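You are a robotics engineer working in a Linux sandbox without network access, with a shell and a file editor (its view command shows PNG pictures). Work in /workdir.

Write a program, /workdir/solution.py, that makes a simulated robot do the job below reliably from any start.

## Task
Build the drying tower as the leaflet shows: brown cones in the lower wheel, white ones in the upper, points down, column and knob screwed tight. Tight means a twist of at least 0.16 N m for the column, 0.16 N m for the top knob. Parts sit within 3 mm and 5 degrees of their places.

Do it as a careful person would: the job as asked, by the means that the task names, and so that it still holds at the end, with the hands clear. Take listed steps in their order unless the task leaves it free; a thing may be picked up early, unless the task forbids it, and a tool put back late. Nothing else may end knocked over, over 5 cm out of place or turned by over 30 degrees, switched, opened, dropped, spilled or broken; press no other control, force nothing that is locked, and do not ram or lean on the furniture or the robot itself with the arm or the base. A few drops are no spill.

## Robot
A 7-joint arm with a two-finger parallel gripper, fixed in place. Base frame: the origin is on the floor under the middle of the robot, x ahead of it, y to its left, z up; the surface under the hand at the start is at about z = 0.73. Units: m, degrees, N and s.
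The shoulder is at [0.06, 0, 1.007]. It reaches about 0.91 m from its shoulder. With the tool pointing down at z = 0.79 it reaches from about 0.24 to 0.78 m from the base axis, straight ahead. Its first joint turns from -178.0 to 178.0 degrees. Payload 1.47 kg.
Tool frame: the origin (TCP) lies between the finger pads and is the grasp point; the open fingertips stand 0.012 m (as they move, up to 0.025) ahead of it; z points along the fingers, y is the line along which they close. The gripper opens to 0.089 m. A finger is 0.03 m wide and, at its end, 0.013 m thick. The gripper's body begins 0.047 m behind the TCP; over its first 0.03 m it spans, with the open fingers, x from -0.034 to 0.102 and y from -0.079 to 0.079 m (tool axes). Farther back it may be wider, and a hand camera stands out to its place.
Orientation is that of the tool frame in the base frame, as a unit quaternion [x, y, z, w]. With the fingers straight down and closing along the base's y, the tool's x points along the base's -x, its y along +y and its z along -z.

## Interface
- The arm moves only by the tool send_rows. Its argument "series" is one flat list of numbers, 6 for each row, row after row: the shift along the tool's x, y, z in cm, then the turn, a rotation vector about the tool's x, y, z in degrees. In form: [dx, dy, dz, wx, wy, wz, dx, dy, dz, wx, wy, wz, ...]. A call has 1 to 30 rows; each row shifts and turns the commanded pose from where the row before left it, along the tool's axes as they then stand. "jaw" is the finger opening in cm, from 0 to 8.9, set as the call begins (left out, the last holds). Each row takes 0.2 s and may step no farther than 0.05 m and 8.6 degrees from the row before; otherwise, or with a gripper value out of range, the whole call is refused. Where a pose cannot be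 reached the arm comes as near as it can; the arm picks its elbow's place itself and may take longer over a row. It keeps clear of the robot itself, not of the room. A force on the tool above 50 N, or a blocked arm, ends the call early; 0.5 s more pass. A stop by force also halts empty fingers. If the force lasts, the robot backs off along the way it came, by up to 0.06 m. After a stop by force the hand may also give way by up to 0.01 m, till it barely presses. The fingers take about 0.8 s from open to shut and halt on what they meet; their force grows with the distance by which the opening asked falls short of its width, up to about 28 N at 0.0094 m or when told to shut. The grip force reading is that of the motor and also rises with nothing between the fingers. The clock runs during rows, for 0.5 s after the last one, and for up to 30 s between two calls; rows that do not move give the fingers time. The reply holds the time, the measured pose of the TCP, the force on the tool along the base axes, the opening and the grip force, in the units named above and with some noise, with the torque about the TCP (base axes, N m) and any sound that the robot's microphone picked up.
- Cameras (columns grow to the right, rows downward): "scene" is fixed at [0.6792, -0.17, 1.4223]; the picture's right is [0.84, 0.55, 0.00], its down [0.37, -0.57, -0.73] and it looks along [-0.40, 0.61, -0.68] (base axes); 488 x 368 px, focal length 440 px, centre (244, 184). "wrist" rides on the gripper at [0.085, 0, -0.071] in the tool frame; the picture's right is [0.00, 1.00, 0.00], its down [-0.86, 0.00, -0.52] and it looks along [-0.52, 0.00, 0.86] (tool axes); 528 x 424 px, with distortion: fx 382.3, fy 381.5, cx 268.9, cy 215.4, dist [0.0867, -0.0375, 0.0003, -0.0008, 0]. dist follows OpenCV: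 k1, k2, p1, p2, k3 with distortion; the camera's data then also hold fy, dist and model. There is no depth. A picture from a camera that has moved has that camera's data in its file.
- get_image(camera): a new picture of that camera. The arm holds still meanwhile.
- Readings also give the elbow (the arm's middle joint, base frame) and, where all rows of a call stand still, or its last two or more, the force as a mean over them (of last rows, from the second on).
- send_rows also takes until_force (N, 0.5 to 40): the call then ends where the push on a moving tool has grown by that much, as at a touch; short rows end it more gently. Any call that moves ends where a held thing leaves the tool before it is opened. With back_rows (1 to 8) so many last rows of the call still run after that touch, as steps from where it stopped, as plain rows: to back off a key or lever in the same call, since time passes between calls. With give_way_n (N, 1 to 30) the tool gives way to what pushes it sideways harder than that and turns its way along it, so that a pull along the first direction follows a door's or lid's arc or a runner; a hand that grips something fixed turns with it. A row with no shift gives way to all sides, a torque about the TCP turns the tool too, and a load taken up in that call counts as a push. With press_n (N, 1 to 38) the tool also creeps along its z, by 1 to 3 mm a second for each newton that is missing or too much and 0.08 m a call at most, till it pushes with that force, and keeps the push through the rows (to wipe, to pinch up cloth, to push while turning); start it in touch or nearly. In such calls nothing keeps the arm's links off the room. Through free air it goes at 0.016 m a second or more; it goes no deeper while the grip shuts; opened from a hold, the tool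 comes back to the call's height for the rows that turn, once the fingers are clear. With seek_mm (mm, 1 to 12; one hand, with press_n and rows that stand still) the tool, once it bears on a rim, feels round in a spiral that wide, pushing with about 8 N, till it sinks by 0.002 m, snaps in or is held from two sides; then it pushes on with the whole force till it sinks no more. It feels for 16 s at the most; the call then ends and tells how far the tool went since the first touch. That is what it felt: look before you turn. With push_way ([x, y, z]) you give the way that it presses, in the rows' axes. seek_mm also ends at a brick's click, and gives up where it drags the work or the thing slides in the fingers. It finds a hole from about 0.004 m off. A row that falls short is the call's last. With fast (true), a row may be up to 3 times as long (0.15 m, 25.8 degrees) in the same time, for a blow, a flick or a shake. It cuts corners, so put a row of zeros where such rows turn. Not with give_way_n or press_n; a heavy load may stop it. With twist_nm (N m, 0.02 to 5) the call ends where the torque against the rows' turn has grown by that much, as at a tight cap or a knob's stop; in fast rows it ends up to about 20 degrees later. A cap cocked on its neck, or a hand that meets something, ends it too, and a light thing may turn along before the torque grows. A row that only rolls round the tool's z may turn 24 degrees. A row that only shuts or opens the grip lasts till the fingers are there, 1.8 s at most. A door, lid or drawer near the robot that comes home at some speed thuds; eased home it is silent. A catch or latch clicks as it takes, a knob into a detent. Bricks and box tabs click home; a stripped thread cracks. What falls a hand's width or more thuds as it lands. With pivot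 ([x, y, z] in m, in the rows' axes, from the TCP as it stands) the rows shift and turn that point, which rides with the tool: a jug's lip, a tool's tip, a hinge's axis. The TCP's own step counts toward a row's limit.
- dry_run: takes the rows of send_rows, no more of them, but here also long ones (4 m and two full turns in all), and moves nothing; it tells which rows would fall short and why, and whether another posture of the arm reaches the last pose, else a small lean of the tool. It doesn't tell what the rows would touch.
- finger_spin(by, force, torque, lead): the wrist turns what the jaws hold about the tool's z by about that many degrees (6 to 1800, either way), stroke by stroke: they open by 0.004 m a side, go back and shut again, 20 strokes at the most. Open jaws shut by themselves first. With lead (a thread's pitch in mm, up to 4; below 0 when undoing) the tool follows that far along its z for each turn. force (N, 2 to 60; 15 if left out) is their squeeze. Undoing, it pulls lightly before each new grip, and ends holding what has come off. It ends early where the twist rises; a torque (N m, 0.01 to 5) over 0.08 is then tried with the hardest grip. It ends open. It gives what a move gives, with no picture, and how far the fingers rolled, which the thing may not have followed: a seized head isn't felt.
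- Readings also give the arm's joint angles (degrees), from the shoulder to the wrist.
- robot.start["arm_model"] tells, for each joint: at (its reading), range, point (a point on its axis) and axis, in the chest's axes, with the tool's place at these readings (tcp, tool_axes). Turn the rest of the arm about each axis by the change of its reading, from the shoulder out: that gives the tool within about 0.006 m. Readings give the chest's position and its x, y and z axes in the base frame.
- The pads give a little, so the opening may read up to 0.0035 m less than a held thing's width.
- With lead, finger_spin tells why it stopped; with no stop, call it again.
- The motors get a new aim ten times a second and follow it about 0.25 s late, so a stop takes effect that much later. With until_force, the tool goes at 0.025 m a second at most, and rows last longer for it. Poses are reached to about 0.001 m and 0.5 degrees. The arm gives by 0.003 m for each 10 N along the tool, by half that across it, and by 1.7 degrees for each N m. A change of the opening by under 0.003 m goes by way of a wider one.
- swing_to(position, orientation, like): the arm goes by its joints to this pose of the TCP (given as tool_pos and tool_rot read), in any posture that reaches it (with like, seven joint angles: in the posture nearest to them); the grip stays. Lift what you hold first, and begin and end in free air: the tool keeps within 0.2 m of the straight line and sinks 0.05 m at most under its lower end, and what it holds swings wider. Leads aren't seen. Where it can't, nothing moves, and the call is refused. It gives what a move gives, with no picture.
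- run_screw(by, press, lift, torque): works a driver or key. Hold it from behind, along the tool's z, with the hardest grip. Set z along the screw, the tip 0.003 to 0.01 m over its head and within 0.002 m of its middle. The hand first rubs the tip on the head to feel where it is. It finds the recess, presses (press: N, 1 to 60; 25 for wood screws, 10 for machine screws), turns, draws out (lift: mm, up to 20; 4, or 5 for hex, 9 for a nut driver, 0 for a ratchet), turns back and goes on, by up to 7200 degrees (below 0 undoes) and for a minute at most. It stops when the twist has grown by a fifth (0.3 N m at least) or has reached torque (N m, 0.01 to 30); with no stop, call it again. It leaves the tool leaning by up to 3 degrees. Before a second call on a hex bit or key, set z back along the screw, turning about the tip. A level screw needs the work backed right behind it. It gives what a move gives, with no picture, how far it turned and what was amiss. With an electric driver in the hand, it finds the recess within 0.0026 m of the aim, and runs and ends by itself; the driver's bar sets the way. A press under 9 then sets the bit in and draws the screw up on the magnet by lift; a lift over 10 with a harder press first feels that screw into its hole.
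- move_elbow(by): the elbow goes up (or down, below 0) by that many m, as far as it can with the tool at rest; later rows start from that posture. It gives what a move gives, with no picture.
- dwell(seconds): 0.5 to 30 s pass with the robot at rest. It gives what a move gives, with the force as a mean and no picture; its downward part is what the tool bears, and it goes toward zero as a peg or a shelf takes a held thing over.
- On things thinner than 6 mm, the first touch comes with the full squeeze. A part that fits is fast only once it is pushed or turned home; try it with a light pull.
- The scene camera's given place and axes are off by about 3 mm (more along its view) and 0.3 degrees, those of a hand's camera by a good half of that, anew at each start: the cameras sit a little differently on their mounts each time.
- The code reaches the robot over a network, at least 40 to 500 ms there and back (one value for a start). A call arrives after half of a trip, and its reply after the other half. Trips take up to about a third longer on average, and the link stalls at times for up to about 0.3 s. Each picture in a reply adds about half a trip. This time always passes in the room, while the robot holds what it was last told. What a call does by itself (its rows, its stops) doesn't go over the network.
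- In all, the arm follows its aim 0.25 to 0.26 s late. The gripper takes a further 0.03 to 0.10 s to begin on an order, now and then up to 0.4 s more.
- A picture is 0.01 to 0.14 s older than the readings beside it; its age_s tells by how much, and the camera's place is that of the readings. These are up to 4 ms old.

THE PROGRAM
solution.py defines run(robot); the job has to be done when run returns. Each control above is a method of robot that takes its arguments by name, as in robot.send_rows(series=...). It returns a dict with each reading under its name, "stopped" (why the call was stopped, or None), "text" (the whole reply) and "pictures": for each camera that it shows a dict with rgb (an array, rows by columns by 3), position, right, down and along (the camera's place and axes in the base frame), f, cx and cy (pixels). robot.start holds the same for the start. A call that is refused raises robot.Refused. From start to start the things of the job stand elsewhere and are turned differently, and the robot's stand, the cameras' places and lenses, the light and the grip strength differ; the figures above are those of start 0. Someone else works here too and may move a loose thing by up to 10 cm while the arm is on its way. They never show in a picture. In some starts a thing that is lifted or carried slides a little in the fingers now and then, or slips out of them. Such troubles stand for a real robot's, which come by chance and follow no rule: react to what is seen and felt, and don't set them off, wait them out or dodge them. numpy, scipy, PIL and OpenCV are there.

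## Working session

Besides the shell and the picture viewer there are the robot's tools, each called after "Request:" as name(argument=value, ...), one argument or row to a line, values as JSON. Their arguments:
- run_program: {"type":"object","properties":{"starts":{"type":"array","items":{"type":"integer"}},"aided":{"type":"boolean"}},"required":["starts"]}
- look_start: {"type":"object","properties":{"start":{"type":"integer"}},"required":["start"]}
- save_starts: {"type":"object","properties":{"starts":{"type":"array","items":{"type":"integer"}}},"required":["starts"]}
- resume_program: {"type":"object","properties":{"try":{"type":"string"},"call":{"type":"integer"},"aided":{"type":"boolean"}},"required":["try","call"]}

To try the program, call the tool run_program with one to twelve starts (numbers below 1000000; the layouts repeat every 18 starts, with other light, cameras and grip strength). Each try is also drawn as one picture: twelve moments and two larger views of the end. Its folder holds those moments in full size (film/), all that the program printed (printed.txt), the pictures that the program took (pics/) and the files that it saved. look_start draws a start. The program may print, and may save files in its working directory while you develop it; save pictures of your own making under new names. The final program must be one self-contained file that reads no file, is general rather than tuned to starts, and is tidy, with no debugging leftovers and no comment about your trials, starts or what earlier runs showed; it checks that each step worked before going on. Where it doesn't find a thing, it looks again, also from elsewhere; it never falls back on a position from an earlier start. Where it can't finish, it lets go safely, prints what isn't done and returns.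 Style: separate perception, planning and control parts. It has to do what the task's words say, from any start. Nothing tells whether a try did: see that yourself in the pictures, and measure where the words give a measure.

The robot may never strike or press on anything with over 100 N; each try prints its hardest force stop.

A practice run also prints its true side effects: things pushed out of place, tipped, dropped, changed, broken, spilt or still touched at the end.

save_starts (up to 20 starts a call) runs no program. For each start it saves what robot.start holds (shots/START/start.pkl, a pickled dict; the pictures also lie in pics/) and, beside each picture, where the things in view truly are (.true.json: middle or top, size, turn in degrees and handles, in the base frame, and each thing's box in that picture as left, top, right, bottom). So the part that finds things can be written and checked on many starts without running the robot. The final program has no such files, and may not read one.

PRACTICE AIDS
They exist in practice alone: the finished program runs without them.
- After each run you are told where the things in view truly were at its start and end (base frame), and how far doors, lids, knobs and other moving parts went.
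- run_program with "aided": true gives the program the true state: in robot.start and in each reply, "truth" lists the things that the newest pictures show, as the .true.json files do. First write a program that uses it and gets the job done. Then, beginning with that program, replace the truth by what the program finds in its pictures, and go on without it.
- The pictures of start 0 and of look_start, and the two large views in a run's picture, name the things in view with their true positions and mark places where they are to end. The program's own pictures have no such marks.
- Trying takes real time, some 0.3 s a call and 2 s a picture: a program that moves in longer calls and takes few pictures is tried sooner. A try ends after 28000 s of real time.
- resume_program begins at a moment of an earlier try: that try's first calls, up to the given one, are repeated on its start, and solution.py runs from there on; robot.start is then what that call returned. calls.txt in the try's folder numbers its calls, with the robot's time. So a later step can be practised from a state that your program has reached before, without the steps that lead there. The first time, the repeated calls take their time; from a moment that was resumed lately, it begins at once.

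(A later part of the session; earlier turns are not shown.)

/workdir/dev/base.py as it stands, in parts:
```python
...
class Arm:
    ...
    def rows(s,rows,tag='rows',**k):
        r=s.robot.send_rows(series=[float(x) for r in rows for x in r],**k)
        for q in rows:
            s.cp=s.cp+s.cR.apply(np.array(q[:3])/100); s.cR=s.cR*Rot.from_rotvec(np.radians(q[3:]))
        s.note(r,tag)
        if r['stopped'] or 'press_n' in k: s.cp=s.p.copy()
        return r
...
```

```bash
cd /workdir && cat > dev/around.py <<'E'
"""around.py RUN START:CALL ... -> tmp/m.png with the wrist pictures just before each call and the first survey views after."""
import glob,sys
from PIL import Image, ImageDraw
W,H=330,265; rows=[]
for a in sys.argv[2:]:
    s,c=a.split(':'); c=int(c); d=f'/workdir/runs/{sys.argv[1]}_start{s}'
    C=[l.split() for l in open(d+'/calls.txt') if l.split() and l.split()[0].isdigit()]
    gi=[int(x[0]) for x in C if x[3]=='get_image']
    P=sorted(glob.glob(d+'/pics/*_wrist.png'))[1:]
    assert len(P)==len(gi),(len(P),len(gi))
    k=sum(g<c for g in gi)
    ks=[j for j in (k-3,k-2,k-1,k,k+1) if 0<=j<len(P)]
    rows.append([(P[j],f'{s} call {gi[j]}') for j in ks])
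    print(s,[ (x[0],x[1],x[3][:6]) for x in C if c-12<=int(x[0])<=c])
S=Image.new('RGB',(W*5,H*len(rows)))
for r,row in enumerate(rows):
    for i,(p,t) in enumerate(row):
        im=Image.open(p).convert('RGB').resize((W,H)); ImageDraw.Draw(im).text((4,4),t,fill='yellow'); S.paste(im,(i*W,r*H))
S.save('/workdir/tmp/m.png')
E
python dev/around.py 038 201:203 203:217 203:262 205:41 205:215
```

```text
201 [('191', '538.6', 'swing_'), ('192', '544.3', 'send_r'), ('193', '545.7', 'move_e'), ('194', '546.8', 'swing_'), ('195', '547.2', 'get_im'), ('196', '549.4', 'send_r'), ('197', '553.9', 'send_r'), ('198', '554.3', 'get_im'), ('199', '555.7', 'send_r'), ('200', '558.2', 'send_r'), ('201', '561.1', 'send_r'), ('202', '562.6', 'send_r'), ('203', '564.7', 'swing_')]
203 [('205', '517.7', 'swing_'), ('206', '521.9', 'send_r'), ('207', '523.0', 'move_e'), ('208', '523.9', 'swing_'), ('209', '524.0', 'get_im'), ('210', '525.8', 'send_r'), ('211', '530.0', 'send_r'), ('212', '530.1', 'get_im'), ('213', '531.0', 'send_r'), ('214', '533.1', 'send_r'), ('215', '536.3', 'send_r'), ('216', '537.7', 'send_r'), ('217', '539.7', 'swing_')]
203 [('250', '628.3', 'swing_'), ('251', '631.5', 'send_r'), ('252', '631.6', 'get_im'), ('253', '633.4', 'send_r'), ('254', '637.6', 'send_r'), ('255', '637.8', 'get_im'), ('256', '639.1', 'send_r'), ('257', '640.5', 'send_r'), ('258', '645.2', 'send_r'), ('259', '646.0', 'send_r'), ('260', '648.6', 'send_r'), ('261', '650.2', 'send_r'), ('262', '652.4', 'swing_')]
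205 [('29', '83.6', 'send_r'), ('30', '84.8', 'move_e'), ('31', '86.0', 'swing_'), ('32', '86.4', 'get_im'), ('33', '88.7', 'send_r'), ('34', '93.1', 'send_r'), ('35', '93.5', 'get_im'), ('36', '95.3', 'send_r'), ('37', '97.0', 'send_r'), ('38', '102.8', 'send_r'), ('39', '106.0', 'send_r'), ('40', '108.1', 'send_r'), ('41', '110.2', 'swing_')]
205 [('203', '621.5', 'send_r'), ('204', '623.0', 'move_e'), ('205', '624.2', 'swing_'), ('206', '624.5', 'get_im'), ('207', '626.7', 'send_r'), ('208', '631.2', 'send_r'), ('209', '631.6', 'get_im'), ('210', '633.6', 'send_r'), ('211', '635.4', 'send_r'), ('212', '640.0', 'send_r'), ('213', '643.3', 'send_r'), ('214', '645.2', 'send_r'), ('215', '646.9', 'swing_')]
```

View /workdir/tmp/m.png

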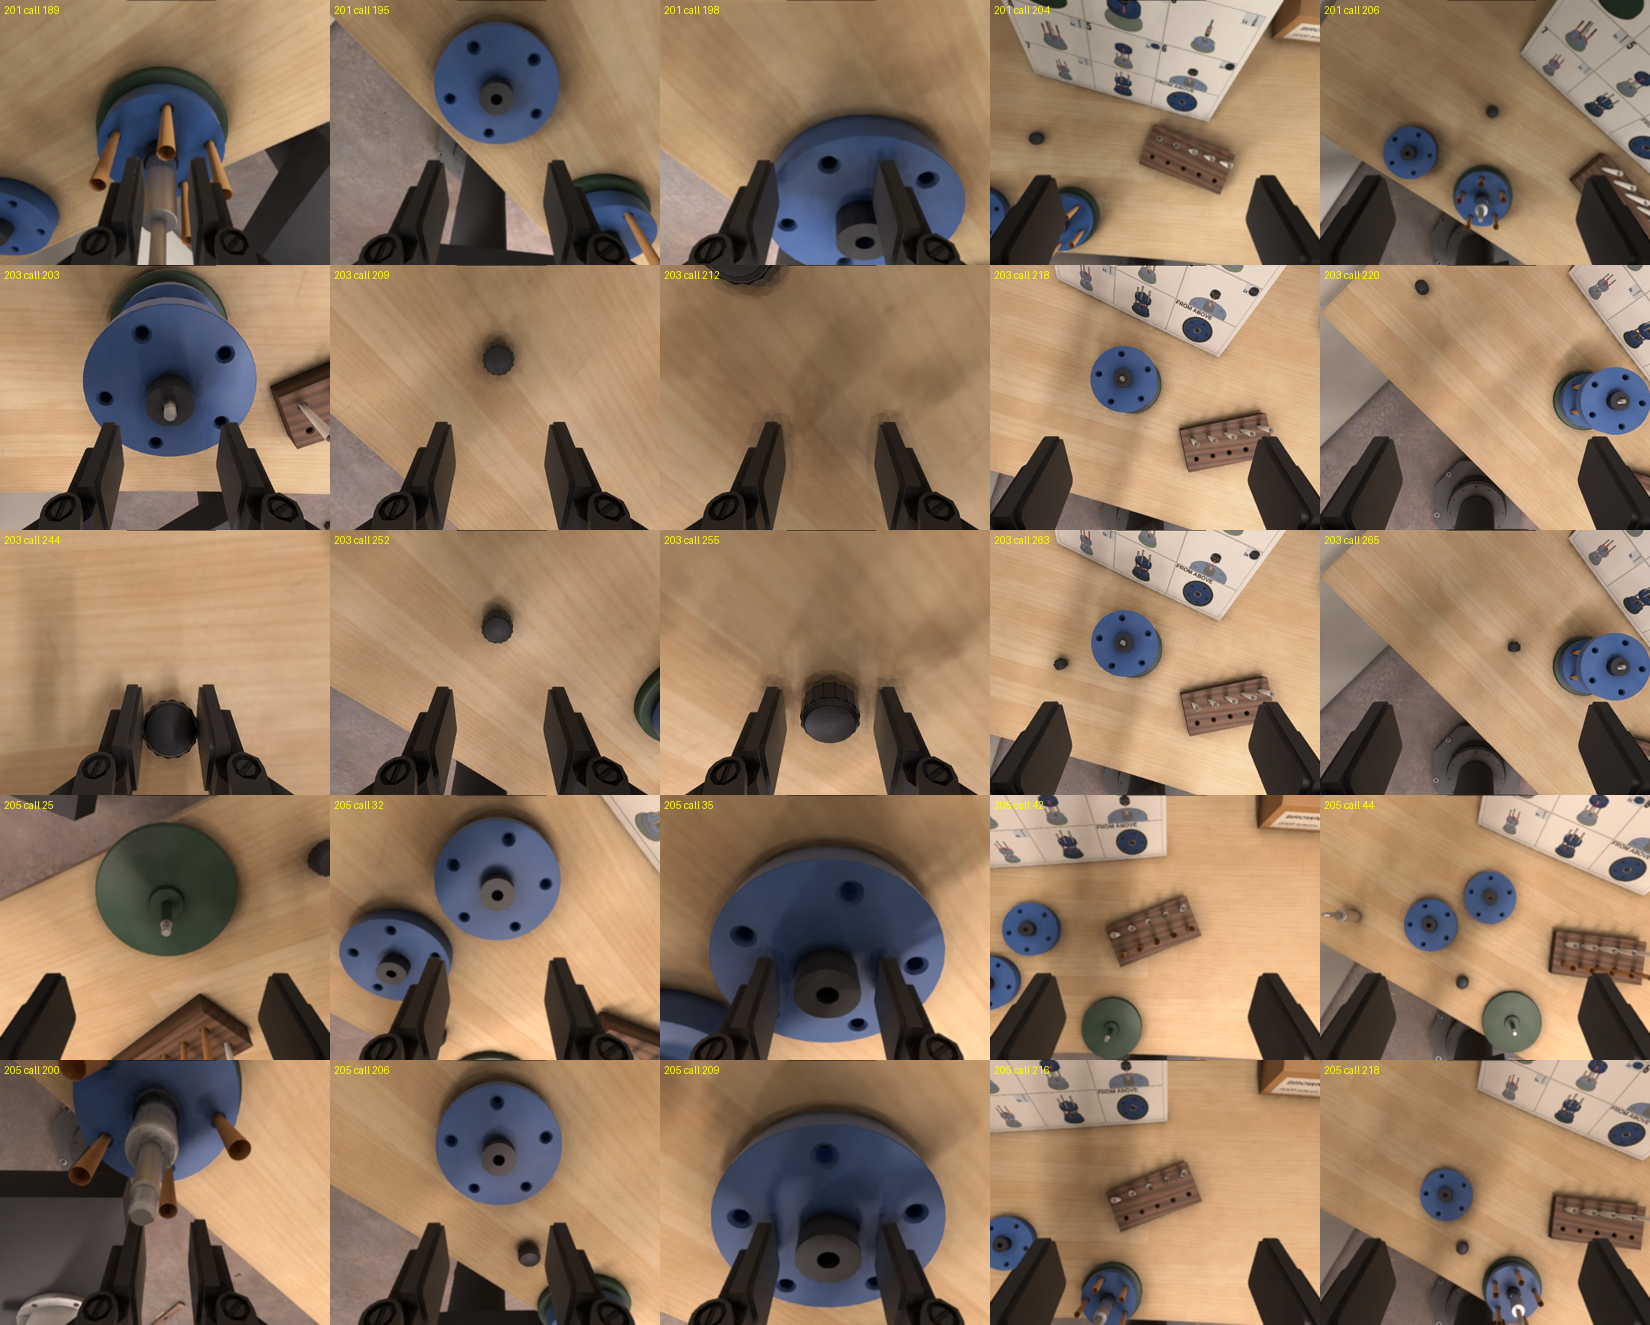

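```bash
cd /workdir && python dev/around.py 038 206:315 207:32 210:56 210:170 211:12
```

```text
206 [('303', '821.8', 'send_r'), ('304', '821.9', 'get_im'), ('305', '823.5', 'send_r'), ('306', '827.8', 'send_r'), ('307', '827.9', 'get_im'), ('308', '829.3', 'send_r'), ('309', '830.8', 'send_r'), ('310', '835.0', 'send_r'), ('311', '839.1', 'send_r'), ('312', '840.5', 'send_r'), ('313', '843.4', 'send_r'), ('314', '845.0', 'send_r'), ('315', '847.5', 'swing_')]
207 [('20', '53.6', 'send_r'), ('21', '53.8', 'get_im'), ('22', '72.7', 'send_r'), ('23', '74.9', 'send_r'), ('24', '75.1', 'get_im'), ('25', '77.1', 'send_r'), ('26', '81.4', 'send_r'), ('27', '81.5', 'get_im'), ('28', '82.7', 'send_r'), ('29', '84.8', 'send_r'), ('30', '87.5', 'send_r'), ('31', '88.8', 'send_r'), ('32', '91.6', 'swing_')]
210 [('44', '113.4', 'send_r'), ('45', '115.1', 'send_r'), ('46', '116.0', 'move_e'), ('47', '116.9', 'swing_'), ('48', '118.5', 'send_r'), ('49', '119.7', 'move_e'), ('50', '120.6', 'swing_'), ('51', '124.3', 'send_r'), ('52', '126.0', 'send_r'), ('53', '127.6', 'send_r'), ('54', '130.7', 'send_r'), ('55', '132.1', 'send_r'), ('56', '134.9', 'swing_')]
210 [('158', '467.7', 'send_r'), ('159', '469.1', 'send_r'), ('160', '473.2', 'send_r'), ('161', '478.8', 'send_r'), ('162', '479.7', 'send_r'), ('163', '482.5', 'send_r'), ('164', '484.7', 'send_r'), ('165', '491.1', 'send_r'), ('166', '492.1', 'send_r'), ('167', '493.8', 'send_r'), ('168', '497.2', 'send_r'), ('169', '498.7', 'send_r'), ('170', '500.8', 'swing_')]
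211 [('1', '1.9', 'send_r'), ('2', '2.9', 'send_r'), ('3', '6.8', 'swing_'), ('4', '7.2', 'get_im'), ('5', '9.7', 'swing_'), ('6', '10.1', 'get_im'), ('7', '12.7', 'swing_'), ('8', '13.0', 'get_im'), ('9', '16.7', 'swing_'), ('10', '17.1', 'get_im'), ('11', '26.7', 'send_r'), ('12', '28.4', 'swing_')]
```

View /workdir/tmp/m.png

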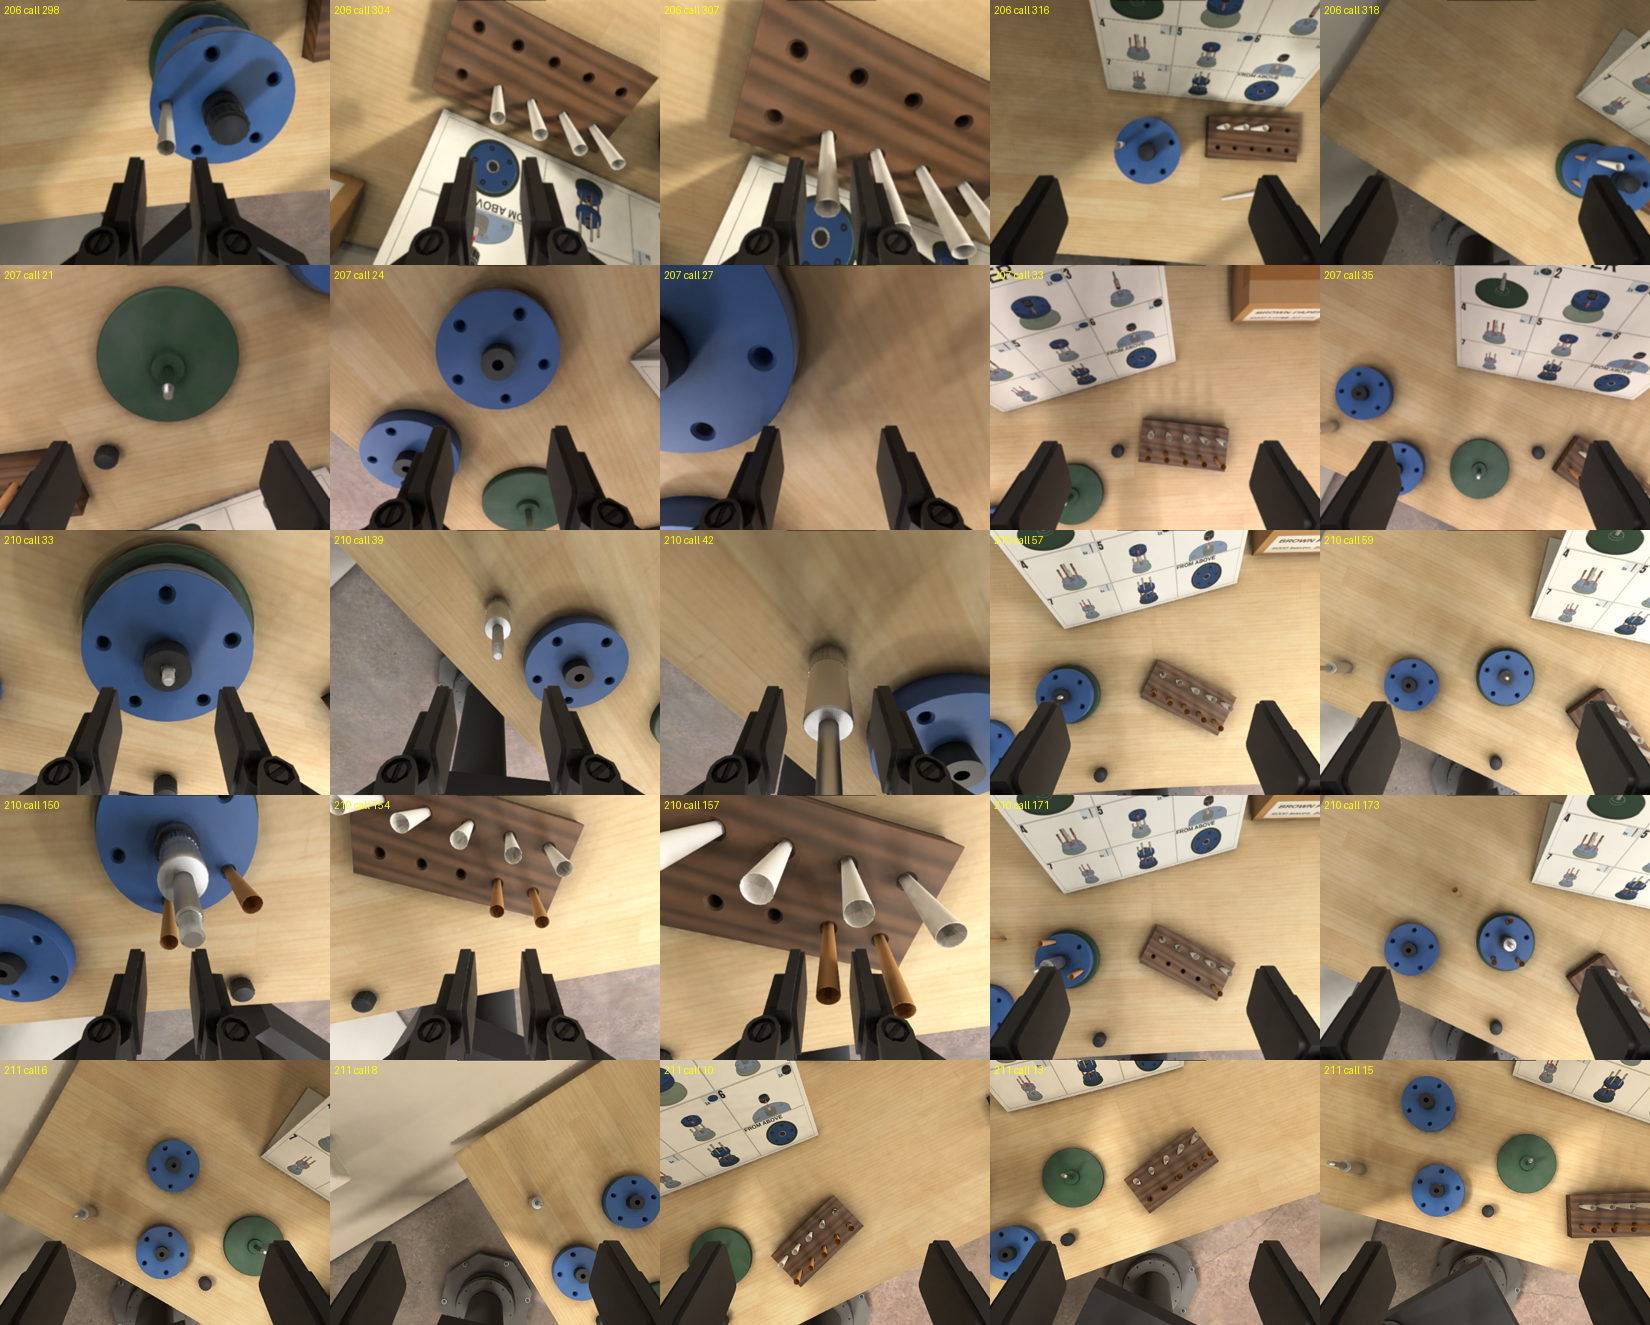

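```bash
cd /workdir && python - <<'E'
import glob
from PIL import Image, ImageDraw
W,H=400,321
S=Image.new('RGB',(W*4,H*2))
for r,s in enumerate((200,201)):
    for i,p in enumerate(sorted(glob.glob(f'runs/038_start{s}/pics/*_wrist.png'))[-4:]):
        im=Image.open(p).convert('RGB').resize((W,H)); ImageDraw.Draw(im).text((4,4),f'{s} '+p[-13:],fill='yellow'); S.paste(im,(i*W,r*H))
S.save('tmp/m.png')
E
```

```text
(no output)
```

View /workdir/tmp/m.png

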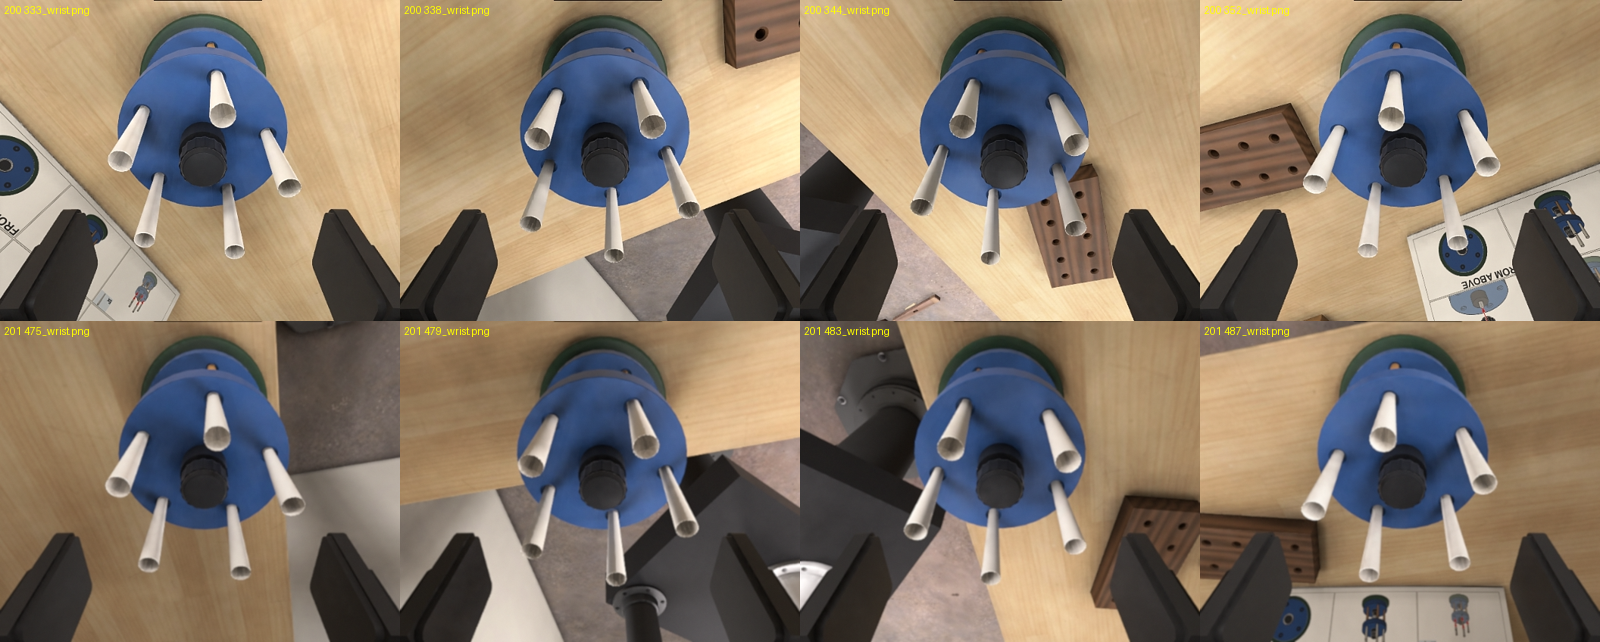

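Request:
run_program(
  starts=[212,213,214,215,216,217,218,219,220,221,222,223],
  aided=false,
)

```text
start 212: the program ran to its end; ended at 1099 s after 401 calls; force stops 0; side effects: none; picture: runs/039_start212/film.png
truly, at the start (base frame, m): tower foot middle [0.342, 0.452, 0.765], turned -46.0 degrees; cone wheel middle [0.16, 0.562, 0.75], turned -135.0 degrees; cone wheel middle [0.376, 0.672, 0.75], turned 37.0 degrees; brown cone middle [0.479, 0.396, 0.78], turned -58.0 degrees; brown cone middle [0.499, 0.364, 0.78], turned -58.0 degrees; brown cone middle [0.519, 0.331, 0.78], turned -58.0 degrees; brown cone middle [0.539, 0.299, 0.78], turned -58.0 degrees; brown cone middle [0.559, 0.267, 0.78], turned -58.0 degrees; white cone middle [0.517, 0.42, 0.78], turned -58.0 degrees; white cone middle [0.537, 0.387, 0.78], turned -58.0 degrees; white cone middle [0.557, 0.355, 0.78], turned -58.0 degrees; white cone middle [0.577, 0.323, 0.78], turned -58.0 degrees; white cone middle [0.597, 0.291, 0.78], turned -58.0 degrees; column middle [0.248, 0.761, 0.786], turned -69.0 degrees; top knob middle [0.259, 0.374, 0.741], turned -125.0 degrees
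truly, at the end (base frame, m): tower foot middle [0.342, 0.452, 0.765], turned -46.0 degrees; cone wheel middle [0.342, 0.452, 0.872], turned -157.0 degrees; cone wheel middle [0.342, 0.452, 0.77], turned 60.0 degrees; brown cone middle [0.347, 0.406, 0.795], turned -16.0 degrees; brown cone middle [0.3, 0.433, 0.795], turned 28.0 degrees; brown cone middle [0.387, 0.442, 0.795], turned -77.0 degrees; white cone middle [0.366, 0.491, 0.897], turned -45.0 degrees; white cone middle [0.345, 0.406, 0.897], turned -39.0 degrees; white cone middle [0.387, 0.441, 0.897], turned -37.0 degrees; white cone middle [0.3, 0.435, 0.897], turned -9.0 degrees; white cone middle [0.312, 0.487, 0.897], turned -30.0 degrees; top knob middle [0.342, 0.452, 0.904], turned 119.0 degrees; carrying block middle [0.538, 0.343, 0.745], turned -58.0 degrees
The drying tower is built.

start 213: the program ran to its end; ended at 2025 s after 879 calls; force stops 0; side effects: none; picture: runs/039_start213/film.png
truly, at the start (base frame, m): tower foot middle [0.297, 0.327, 0.765], turned -42.0 degrees; cone wheel middle [0.191, 0.466, 0.75], turned -89.0 degrees; cone wheel middle [0.3, 0.669, 0.75], turned 13.0 degrees; brown cone middle [0.41, 0.44, 0.78], turned -50.0 degrees; brown cone middle [0.434, 0.411, 0.78], turned -50.0 degrees; brown cone middle [0.459, 0.382, 0.78], turned -50.0 degrees; brown cone middle [0.483, 0.352, 0.78], turned -50.0 degrees; brown cone middle [0.508, 0.323, 0.78], turned -50.0 degrees; white cone middle [0.444, 0.469, 0.78], turned -50.0 degrees; white cone middle [0.469, 0.44, 0.78], turned -50.0 degrees; white cone middle [0.493, 0.411, 0.78], turned -50.0 degrees; white cone middle [0.518, 0.382, 0.78], turned -50.0 degrees; white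 cone middle [0.542, 0.352, 0.78], turned -50.0 degrees; column middle [0.11, 0.72, 0.786], turned -61.0 degrees; top knob middle [0.411, 0.574, 0.741], turned -59.0 degrees
truly, at the end (base frame, m): tower foot middle [0.297, 0.327, 0.765], turned -42.0 degrees; cone wheel middle [0.127, 0.519, 0.75], turned 166.0 degrees; cone wheel middle [0.298, 0.326, 0.77], turned -26.0 degrees; brown cone middle [0.33, 0.359, 0.795], turned -57.0 degrees; brown cone middle [0.291, 0.281, 0.795], turned -40.0 degrees; brown cone middle [0.339, 0.307, 0.795], turned -46.0 degrees; brown cone middle [0.276, 0.367, 0.795], turned -9.0 degrees; brown cone middle [0.253, 0.318, 0.795], turned -63.0 degrees; white cone middle [0.469, 0.44, 0.78], turned -50.0 degrees; white cone middle [0.493, 0.411, 0.78], turned -50.0 degrees; white cone middle [0.518, 0.382, 0.78], turned -50.0 degrees; white cone middle [0.542, 0.352, 0.78], turned -50.0 degrees; column middle [0.297, 0.327, 0.847], turned -79.0 degrees
Not finished, because the wheel was not found. Not mounted: wheel, knob, white cone, white cone, white cone, white cone, white cone.

start 214: the program ran to its end; ended at 913 s after 328 calls; force stops 0; side effects: none; picture: runs/039_start214/film.png
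truly, at the start (base frame, m): tower foot middle [0.336, 0.023, 0.765], turned -173.0 degrees; cone wheel middle [0.411, 0.265, 0.75], turned 94.0 degrees; cone wheel middle [0.564, 0.319, 0.75], turned -7.0 degrees; brown cone middle [0.467, -0.055, 0.78], turned -88.0 degrees; brown cone middle [0.468, -0.093, 0.78], turned -88.0 degrees; brown cone middle [0.47, -0.131, 0.78], turned -88.0 degrees; brown cone middle [0.471, -0.169, 0.78], turned -88.0 degrees; brown cone middle [0.473, -0.207, 0.78], turned -88.0 degrees; white cone middle [0.512, -0.053, 0.78], turned -88.0 degrees; white cone middle [0.513, -0.091, 0.78], turned -88.0 degrees; white cone middle [0.515, -0.129, 0.78], turned -88.0 degrees; white cone middle [0.516, -0.167, 0.78], turned -88.0 degrees; white cone middle [0.518, -0.205, 0.78], turned -88.0 degrees; column middle [0.337, 0.404, 0.786], turned -106.0 degrees; top knob middle [0.585, -0.034, 0.741], turned -31.0 degrees; carrying block middle [0.492, -0.13, 0.745], turned -88.0 degrees
truly, at the end (base frame, m): tower foot middle [0.336, 0.023, 0.765], turned -173.0 degrees; cone wheel middle [0.336, 0.023, 0.872], turned 76.0 degrees; cone wheel middle [0.336, 0.023, 0.77], turned -63.0 degrees; brown cone middle [0.296, 0.044, 0.795], turned -8.0 degrees; brown cone middle [0.304, -0.01, 0.795], turned -112.0 degrees; brown cone middle [0.344, 0.068, 0.795], turned 3.0 degrees; white cone middle [0.353, -0.02, 0.897], turned -40.0 degrees; white cone middle [0.347, 0.068, 0.897], turned -84.0 degrees; white cone middle [0.296, 0.047, 0.897], turned -84.0 degrees; white cone middle [0.301, -0.007, 0.897], turned -61.0 degrees; white cone middle [0.382, 0.026, 0.897], turned -60.0 degrees; top knob middle [0.336, 0.023, 0.904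], turned -20.0 degrees; carrying block middle [0.492, -0.13, 0.745], turned -88.0 degrees
The drying tower is built.

start 215: the program ran to its end; ended at 871 s after 318 calls; force stops 0; side effects: none; picture: runs/039_start215/film.png
truly, at the start (base frame, m): tower foot middle [0.391, 0.458, 0.765], turned -128.0 degrees; cone wheel middle [0.205, 0.575, 0.75], turned 47.0 degrees; cone wheel middle [0.276, 0.745, 0.75], turned -120.0 degrees; brown cone middle [0.43, 0.275, 0.78], turned -39.0 degrees; brown cone middle [0.46, 0.251, 0.78], turned -39.0 degrees; brown cone middle [0.489, 0.227, 0.78], turned -39.0 degrees; brown cone middle [0.519, 0.204, 0.78], turned -39.0 degrees; brown cone middle [0.549, 0.18, 0.78], turned -39.0 degrees; white cone middle [0.458, 0.31, 0.78], turned -39.0 degrees; white cone middle [0.488, 0.286, 0.78], turned -39.0 degrees; white cone middle [0.517, 0.262, 0.78], turned -39.0 degrees; white cone middle [0.547, 0.239, 0.78], turned -39.0 degrees; white cone middle [0.577, 0.215, 0.78], turned -39.0 degrees; column middle [0.033, 0.66, 0.786], turned -79.0 degrees; top knob middle [0.43, 0.582, 0.741], turned -152.0 degrees; carrying block middle [0.503, 0.245, 0.745], turned -39.0 degrees
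truly, at the end (base frame, m): tower foot middle [0.391, 0.458, 0.765], turned -128.0 degrees; cone wheel middle [0.391, 0.458, 0.872], turned 57.0 degrees; cone wheel middle [0.391, 0.458, 0.77], turned -164.0 degrees; brown cone middle [0.365, 0.496, 0.795], turned 48.0 degrees; brown cone middle [0.347, 0.445, 0.795], turned -46.0 degrees; white cone middle [0.435, 0.446, 0.897], turned 8.0 degrees; white cone middle [0.393, 0.412, 0.897], turned -1.0 degrees; white cone middle [0.363, 0.493, 0.897], turned -31.0 degrees; white cone middle [0.348, 0.441, 0.897], turned -9.0 degrees; white cone middle [0.416, 0.496, 0.897], turned 53.0 degrees; top knob middle [0.391, 0.458, 0.904], turned -168.0 degrees; carrying block middle [0.503, 0.245, 0.745], turned -39.0 degrees; leaflet middle [0.645, 0.709, 0.863], turned -40.0 degrees
The drying tower is built.

start 216: the program ran to its end; ended at 1149 s after 388 calls; force stops 0; side effects: none; picture: runs/039_start216/film.png
truly, at the start (base frame, m): tower foot middle [0.254, 0.35, 0.765], turned -80.0 degrees; cone wheel middle [0.414, 0.527, 0.75], turned -33.0 degrees; cone wheel middle [0.229, 0.634, 0.75], turned -43.0 degrees; brown cone middle [0.431, 0.297, 0.78], turned -41.0 degrees; brown cone middle [0.46, 0.272, 0.78], turned -41.0 degrees; brown cone middle [0.489, 0.248, 0.78], turned -41.0 degrees; brown cone middle [0.517, 0.223, 0.78], turned -41.0 degrees; brown cone middle [0.546, 0.198, 0.78], turned -41.0 degrees; white cone middle [0.46, 0.331, 0.78], turned -41.0 degrees; white cone middle [0.489, 0.307, 0.78], turned -41.0 degrees; white cone middle [0.518, 0.282, 0.78], turned -41.0 degrees; white cone middle [0.547, 0.257, 0.78], turned -41.0 degrees; white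 cone middle [0.576, 0.233, 0.78], turned -41.0 degrees; column middle [0.031, 0.634, 0.786], turned -31.0 degrees; top knob middle [0.163, 0.55, 0.741], turned -73.0 degrees
truly, at the end (base frame, m): tower foot middle [0.254, 0.35, 0.765], turned -80.0 degrees; cone wheel middle [0.254, 0.35, 0.872], turned -81.0 degrees; cone wheel middle [0.254, 0.35, 0.77], turned -83.0 degrees; brown cone middle [0.26, 0.304, 0.795], turned 14.0 degrees; brown cone middle [0.3, 0.341, 0.795], turned -73.0 degrees; white cone middle [0.3, 0.343, 0.897], turned 9.0 degrees; white cone middle [0.261, 0.305, 0.897], turned -1.0 degrees; white cone middle [0.221, 0.382, 0.897], turned -27.0 degrees; white cone middle [0.213, 0.329, 0.897], turned -27.0 degrees; white cone middle [0.275, 0.391, 0.897], turned -5.0 degrees; top knob middle [0.254, 0.35, 0.904], turned -91.0 degrees; carrying block middle [0.503, 0.265, 0.745], turned -41.0 degrees
The drying tower is built.

start 217: the program ran to its end; ended at 1165 s after 422 calls; force stops 0; side effects: none; picture: runs/039_start217/film.png
truly, at the start (base frame, m): tower foot middle [0.422, 0.397, 0.765], turned 44.0 degrees; cone wheel middle [0.186, 0.464, 0.75], turned -124.0 degrees; cone wheel middle [0.23, 0.728, 0.75], turned 163.0 degrees; brown cone middle [0.507, 0.267, 0.78], turned -22.0 degrees; brown cone middle [0.542, 0.252, 0.78], turned -22.0 degrees; brown cone middle [0.578, 0.238, 0.78], turned -22.0 degrees; brown cone middle [0.613, 0.224, 0.78], turned -22.0 degrees; brown cone middle [0.648, 0.209, 0.78], turned -22.0 degrees; white cone middle [0.524, 0.308, 0.78], turned -22.0 degrees; white cone middle [0.559, 0.294, 0.78], turned -22.0 degrees; white cone middle [0.595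, 0.28, 0.78], turned -22.0 degrees; white cone middle [0.63, 0.265, 0.78], turned -22.0 degrees; white cone middle [0.665, 0.251, 0.78], turned -22.0 degrees; column middle [0.287, 0.616, 0.786], turned -71.0 degrees; top knob middle [0.329, 0.248, 0.741], turned -8.0 degrees; carrying block middle [0.586, 0.259, 0.745], turned -22.0 degrees
truly, at the end (base frame, m): tower foot middle [0.422, 0.397, 0.765], turned 44.0 degrees; cone wheel middle [0.422, 0.397, 0.872], turned -170.0 degrees; cone wheel middle [0.422, 0.397, 0.77], turned 120.0 degrees; brown cone middle [0.417, 0.352, 0.795], turned 71.0 degrees; brown cone middle [0.464, 0.378, 0.795], turned -18.0 degrees; brown cone middle [0.453, 0.432, 0.795], turned 71.0 degrees; brown cone middle [0.378, 0.387, 0.795], turned 15.0 degrees; white cone middle [0.415, 0.352, 0.897], turned 7.0 degrees; white cone middle [0.464, 0.378, 0.897], turned -5.0 degrees; white cone middle [0.4, 0.437, 0.897], turned 28.0 degrees; white cone middle [0.377, 0.389, 0.897], turned 17.0 degrees; white cone middle [0.454, 0.431, 0.897], turned 68.0 degrees; column middle [0.422, 0.397, 0.847], turned -88.0 degrees; top knob middle [0.422, 0.397, 0.904], turned 8.0 degrees; leaflet middle [0.593, 0.594, 0.863], turned -34.0 degrees; carrying block middle [0.586, 0.259, 0.745], turned -22.0 degrees
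The drying tower is built.

start 218: the program ran to its end; ended at 975 s after 362 calls; force stops 0; side effects: none; picture: runs/039_start218/film.png
truly, at the start (base frame, m): tower foot middle [0.338, 0.488, 0.765], turned -110.0 degrees; cone wheel middle [0.08, 0.537, 0.75], turned -38.0 degrees; cone wheel middle [0.202, 0.658, 0.75], turned -136.0 degrees; brown cone middle [0.43, 0.361, 0.78], turned -59.0 degrees; brown cone middle [0.449, 0.328, 0.78], turned -59.0 degrees; brown cone middle [0.469, 0.295, 0.78], turned -59.0 degrees; brown cone middle [0.488, 0.263, 0.78], turned -59.0 degrees; brown cone middle [0.508, 0.23, 0.78], turned -59.0 degrees; white cone middle [0.468, 0.384, 0.78], turned -59.0 degrees; white cone middle [0.488, 0.351, 0.78], turned -59.0 degrees; white cone middle [0.507, 0.318, 0.78], turned -59.0 degrees; white cone middle [0.527, 0.286, 0.78], turned -59.0 degrees; white cone middle [0.546, 0.253, 0.78], turned -59.0 degrees; column middle [0.014, 0.742, 0.786], turned -34.0 degrees; top knob middle [0.42, 0.607, 0.741], turned 95.0 degrees; carrying block middle [0.488, 0.307, 0.745], turned -59.0 degrees
truly, at the end (base frame, m): tower foot middle [0.338, 0.488, 0.765], turned -110.0 degrees; cone wheel middle [0.338, 0.488, 0.872], turned -81.0 degrees; cone wheel middle [0.338, 0.488, 0.77], turned -154.0 degrees; brown cone middle [0.36, 0.528, 0.795], turned -42.0 degrees; brown cone middle [0.344, 0.442, 0.795], turned -3.0 degrees; brown cone middle [0.297, 0.468, 0.795], turned 28.0 degrees; brown cone middle [0.306, 0.521, 0.795], turned 64.0 degrees; brown cone middle [0.383, 0.48, 0.795], turned -76.0 degrees; white cone middle [0.359, 0.529, 0.897], turned -41.0 degrees; white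 cone middle [0.345, 0.443, 0.897], turned -35.0 degrees; white cone middle [0.384, 0.481, 0.897], turned -34.0 degrees; white cone middle [0.306, 0.521, 0.897], turned -16.0 degrees; white cone middle [0.297, 0.467, 0.897], turned -19.0 degrees; column middle [0.338, 0.488, 0.847], turned -82.0 degrees; top knob middle [0.338, 0.488, 0.904], turned -41.0 degrees; carrying block middle [0.488, 0.307, 0.745], turned -59.0 degrees
The drying tower is built.

start 219: the program ran to its end; ended at 1122 s after 375 calls; force stops 0; side effects: none; picture: runs/039_start219/film.png
truly, at the start (base frame, m): tower foot middle [0.138, 0.406, 0.765], turned 21.0 degrees; cone wheel middle [-0.03, 0.572, 0.75], turned -164.0 degrees; cone wheel middle [0.217, 0.752, 0.75], turned -132.0 degrees; brown cone middle [0.379, 0.39, 0.78], turned -61.0 degrees; brown cone middle [0.397, 0.356, 0.78], turned -61.0 degrees; brown cone middle [0.416, 0.323, 0.78], turned -61.0 degrees; brown cone middle [0.434, 0.29, 0.78], turned -61.0 degrees; brown cone middle [0.452, 0.257, 0.78], turned -61.0 degrees; white cone middle [0.418, 0.411, 0.78], turned -61.0 degrees; white cone middle [0.437, 0.378, 0.78], turned -61.0 degrees; white cone middle [0.455, 0.345, 0.78], turned -61.0 degrees; white cone middle [0.474, 0.312, 0.78], turned -61.0 degrees; white cone middle [0.492, 0.278, 0.78], turned -61.0 degrees; column middle [0.09, 0.639, 0.786], turned -30.0 degrees; top knob middle [0.202, 0.593, 0.741], turned -70.0 degrees; carrying block middle [0.435, 0.334, 0.745], turned -61.0 degrees
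truly, at the end (base frame, m): tower foot middle [0.138, 0.406, 0.765], turned 21.0 degrees; cone wheel middle [0.138, 0.406, 0.872], turned 152.0 degrees; cone wheel middle [0.138, 0.406, 0.77], turned 152.0 degrees; white cone middle [0.146, 0.452, 0.897], turned -167.0 degrees; white cone middle [0.105, 0.374, 0.897], turned 6.0 degrees; white cone middle [0.097, 0.428, 0.897], turned 53.0 degrees; white cone middle [0.184, 0.413, 0.897], turned 25.0 degrees; white cone middle [0.158, 0.365, 0.897], turned 31.0 degrees; top knob middle [0.138, 0.406, 0.904], turned -61.0 degrees; carrying block middle [0.435, 0.334, 0.745], turned -61.0 degrees
The drying tower is built.

start 220: the program ran to its end; ended at 959 s after 334 calls; force stops 0; side effects: none; picture: runs/039_start220/film.png
truly, at the start (base frame, m): tower foot middle [0.441, 0.466, 0.765], turned 100.0 degrees; cone wheel middle [0.161, 0.589, 0.75], turned 156.0 degrees; cone wheel middle [0.349, 0.652, 0.75], turned 64.0 degrees; brown cone middle [0.53, 0.294, 0.78], turned -23.0 degrees; brown cone middle [0.565, 0.279, 0.78], turned -23.0 degrees; brown cone middle [0.6, 0.265, 0.78], turned -23.0 degrees; brown cone middle [0.635, 0.25, 0.78], turned -23.0 degrees; brown cone middle [0.67, 0.235, 0.78], turned -23.0 degrees; white cone middle [0.547, 0.336, 0.78], turned -23.0 degrees; white cone middle [0.582, 0.321, 0.78], turned -23.0 degrees; white cone middle [0.617, 0.306, 0.78], turned -23.0 degrees; white cone middle [0.652, 0.292, 0.78], turned -23.0 degrees; white cone middle [0.687, 0.277, 0.78], turned -23.0 degrees; column middle [0.147, 0.732, 0.786], turned -46.0 degrees; top knob middle [0.271, 0.533, 0.741], turned 119.0 degrees; carrying block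 middle [0.608, 0.286, 0.745], turned -23.0 degrees
truly, at the end (base frame, m): tower foot middle [0.441, 0.466, 0.765], turned 100.0 degrees; cone wheel middle [0.44, 0.466, 0.872], turned 122.0 degrees; cone wheel middle [0.44, 0.466, 0.77], turned 50.0 degrees; brown cone middle [0.483, 0.449, 0.795], turned 78.0 degrees; brown cone middle [0.437, 0.421, 0.795], turned 73.0 degrees; white cone middle [0.437, 0.421, 0.897], turned 1.0 degrees; white cone middle [0.483, 0.449, 0.897], turned -3.0 degrees; white cone middle [0.416, 0.506, 0.897], turned 28.0 degrees; white cone middle [0.396, 0.455, 0.897], turned 28.0 degrees; white cone middle [0.471, 0.502, 0.897], turned 30.0 degrees; top knob middle [0.441, 0.466, 0.904], turned 123.0 degrees; carrying block middle [0.608, 0.285, 0.745], turned -23.0 degrees; leaflet middle [0.574, 0.773, 0.863], turned -58.0 degrees
The drying tower is built.

start 221: the program ran to its end; ended at 1024 s after 375 calls; force stops 0; side effects: none; picture: runs/039_start221/film.png
truly, at the start (base frame, m): tower foot middle [0.284, 0.549, 0.765], turned -69.0 degrees; cone wheel middle [0.063, 0.5, 0.75], turned 110.0 degrees; brown cone middle [0.335, 0.327, 0.78], turned -16.0 degrees; brown cone middle [0.372, 0.316, 0.78], turned -16.0 degrees; brown cone middle [0.408, 0.306, 0.78], turned -16.0 degrees; brown cone middle [0.445, 0.295, 0.78], turned -16.0 degrees; brown cone middle [0.481, 0.284, 0.78], turned -16.0 degrees; white cone middle [0.348, 0.37, 0.78], turned -16.0 degrees; white cone middle [0.385, 0.36, 0.78], turned -16.0 degrees; white cone middle [0.421, 0.349, 0.78], turned -16.0 degrees; white cone middle [0.457, 0.338, 0.78], turned -16.0 degrees; white cone middle [0.494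, 0.328, 0.78], turned -16.0 degrees; column middle [-0.118, 0.651, 0.786], turned -61.0 degrees; top knob middle [-0.047, 0.728, 0.741], turned 102.0 degrees; carrying block middle [0.415, 0.327, 0.745], turned -16.0 degrees
truly, at the end (base frame, m): tower foot middle [0.284, 0.549, 0.765], turned -70.0 degrees; cone wheel middle [0.284, 0.549, 0.872], turned 67.0 degrees; cone wheel middle [0.284, 0.55, 0.77], turned -5.0 degrees; brown cone middle [0.329, 0.546, 0.795], turned 96.0 degrees; brown cone middle [0.301, 0.592, 0.795], turned 1.0 degrees; brown cone middle [0.249, 0.58, 0.795], turned 59.0 degrees; brown cone middle [0.295, 0.505, 0.795], turned 86.0 degrees; brown cone middle [0.245, 0.526, 0.795], turned 25.0 degrees; white cone middle [0.301, 0.592, 0.897], turned 19.0 degrees; white cone middle [0.245, 0.526, 0.897], turned 6.0 degrees; white cone middle [0.294, 0.505, 0.897], turned 9.0 degrees; white cone middle [0.329, 0.545, 0.897], turned 11.0 degrees; white cone middle [0.249, 0.58, 0.897], turned 1.0 degrees; column middle [0.284, 0.549, 0.847], turned -92.0 degrees; top knob middle [0.284, 0.549, 0.904], turned 89.0 degrees; leaflet middle [0.449, 0.735, 0.863], turned -53.0 degrees
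The drying tower is built.

start 222: the program ran to its end; ended at 887 s after 332 calls; force stops 0; side effects: none; picture: runs/039_start222/film.png
truly, at the start (base frame, m): tower foot middle [0.386, 0.357, 0.765], turned 91.0 degrees; cone wheel middle [0.169, 0.493, 0.75], turned 136.0 degrees; cone wheel middle [0.3, 0.781, 0.75], turned 171.0 degrees; brown cone middle [0.591, 0.346, 0.78], turned -74.0 degrees; brown cone middle [0.601, 0.31, 0.78], turned -74.0 degrees; brown cone middle [0.612, 0.273, 0.78], turned -74.0 degrees; brown cone middle [0.622, 0.237, 0.78], turned -74.0 degrees; brown cone middle [0.632, 0.2, 0.78], turned -74.0 degrees; white cone middle [0.634, 0.359, 0.78], turned -74.0 degrees; white cone middle [0.645, 0.322, 0.78], turned -74.0 degrees; white cone middle [0.655, 0.286, 0.78], turned -74.0 degrees; white cone middle [0.665, 0.249, 0.78], turned -74.0 degrees; white cone middle [0.676, 0.213, 0.78], turned -74.0 degrees; column middle [0.089, 0.586, 0.786], turned -15.0 degrees; top knob middle [0.436, 0.521, 0.741], turned -65.0 degrees; carrying block middle [0.633, 0.279, 0.745], turned -74.0 degrees
truly, at the end (base frame, m): tower foot middle [0.386, 0.357, 0.765], turned 90.0 degrees; cone wheel middle [0.387, 0.357, 0.872], turned 120.0 degrees; cone wheel middle [0.387, 0.357, 0.77], turned -169.0 degrees; brown cone middle [0.341, 0.347, 0.795], turned -79.0 degrees; brown cone middle [0.364, 0.397, 0.795], turned 49.0 degrees; white cone middle [0.418, 0.391, 0.897], turned -133.0 degrees; white cone middle [0.342, 0.347, 0.897], turned -42.0 degrees; white cone middle [0.363, 0.396, 0.897], turned -37.0 degrees; white cone middle [0.429, 0.338, 0.897], turned -49.0 degrees; white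 cone middle [0.382, 0.311, 0.897], turned -59.0 degrees; top knob middle [0.386, 0.357, 0.904], turned -111.0 degrees; carrying block middle [0.633, 0.279, 0.745], turned -74.0 degrees; leaflet middle [0.67, 0.566, 0.863], turned -39.0 degrees
The drying tower is built.

start 223: the program ran to its end; ended at 926 s after 352 calls; force stops 0; side effects: none; picture: runs/039_start223/film.png
truly, at the start (base frame, m): tower foot middle [0.203, 0.311, 0.765], turned -74.0 degrees; cone wheel middle [0.079, 0.577, 0.75], turned -126.0 degrees; cone wheel middle [0.186, 0.679, 0.75], turned -133.0 degrees; brown cone middle [0.349, 0.417, 0.78], turned -22.0 degrees; brown cone middle [0.384, 0.403, 0.78], turned -22.0 degrees; brown cone middle [0.419, 0.389, 0.78], turned -22.0 degrees; brown cone middle [0.455, 0.375, 0.78], turned -22.0 degrees; brown cone middle [0.49, 0.361, 0.78], turned -22.0 degrees; white cone middle [0.365, 0.459, 0.78], turned -22.0 degrees; white cone middle [0.4, 0.445, 0.78], turned -22.0 degrees; white cone middle [0.436, 0.431, 0.78], turned -22.0 degrees; white cone middle [0.471, 0.417, 0.78], turned -22.0 degrees; white cone middle [0.506, 0.403, 0.78], turned -22.0 degrees; column middle [-0.086, 0.641, 0.786], turned -67.0 degrees; top knob middle [0.115, 0.43, 0.741], turned 38.0 degrees; catch tray middle [0.739, -0.117, 0.745], turned -45.0 degrees
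truly, at the end (base frame, m): tower foot middle [0.203, 0.311, 0.765], turned -74.0 degrees; cone wheel middle [0.203, 0.312, 0.872], turned -148.0 degrees; cone wheel middle [0.203, 0.312, 0.77], turned -149.0 degrees; brown cone middle [0.163, 0.287, 0.795], turned -22.0 degrees; brown cone middle [0.213, 0.266, 0.795], turned 33.0 degrees; brown cone middle [0.168, 0.341, 0.795], turned 68.0 degrees; brown cone middle [0.221, 0.354, 0.795], turned 66.0 degrees; white cone middle [0.215, 0.267, 0.897], turned 6.0 degrees; white cone middle [0.249, 0.309, 0.897], turned 14.0 degrees; white cone middle [0.168, 0.341, 0.897], turned -19.0 degrees; white cone middle [0.165, 0.287, 0.897], turned -17.0 degrees; white cone middle [0.22, 0.354, 0.897], turned 63.0 degrees; column middle [0.203, 0.311, 0.847], turned -99.0 degrees; top knob middle [0.203, 0.311, 0.904], turned 14.0 degrees; carrying block middle [0.427, 0.41, 0.745], turned -22.0 degrees
The drying tower is built.
```

```bash
cd /workdir && cat > dev/surveys.py <<'E'
import glob,sys
for d in sorted(glob.glob(f'/workdir/runs/{sys.argv[1]}_*')):
    C=[l.split() for l in open(d+'/calls.txt') if l.split() and l.split()[0].isdigit()]
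    names=[c[3] for c in C]
    sv=[];last=-99
    for i in range(len(C)-3):
        if names[i:i+4]==['swing_to','get_image','swing_to','get_image']:
            if i-last>3: sv.append(int(C[i][0]))
            last=i
    print(d[-3:],len(C),'surveys',sv[1:],'spins',[int(c[0]) for c in C if c[3]=='finger_spin'])
E
python dev/surveys.py 039
```

```text
212 401 surveys [] spins [64, 69, 247, 252, 257]
213 879 surveys [213, 313, 334, 343, 447, 474, 541, 651, 682, 749, 851, 872] spins [69, 74]
214 328 surveys [] spins [56, 60, 196, 200, 204]
215 318 surveys [] spins [52, 56, 179, 184, 189]
216 388 surveys [102] spins [66, 71, 248, 253]
217 422 surveys [35, 349] spins [101, 105, 242, 247, 252]
218 362 surveys [10] spins [75, 79, 221, 226, 231]
219 375 surveys [] spins [63, 68, 224, 229, 234]
220 334 surveys [] spins [66, 70, 209, 213, 217]
221 375 surveys [10, 203] spins [65, 70, 232, 237, 242]
222 332 surveys [] spins [58, 62, 207, 212, 217]
223 352 surveys [] spins [57, 62, 230, 234]
```

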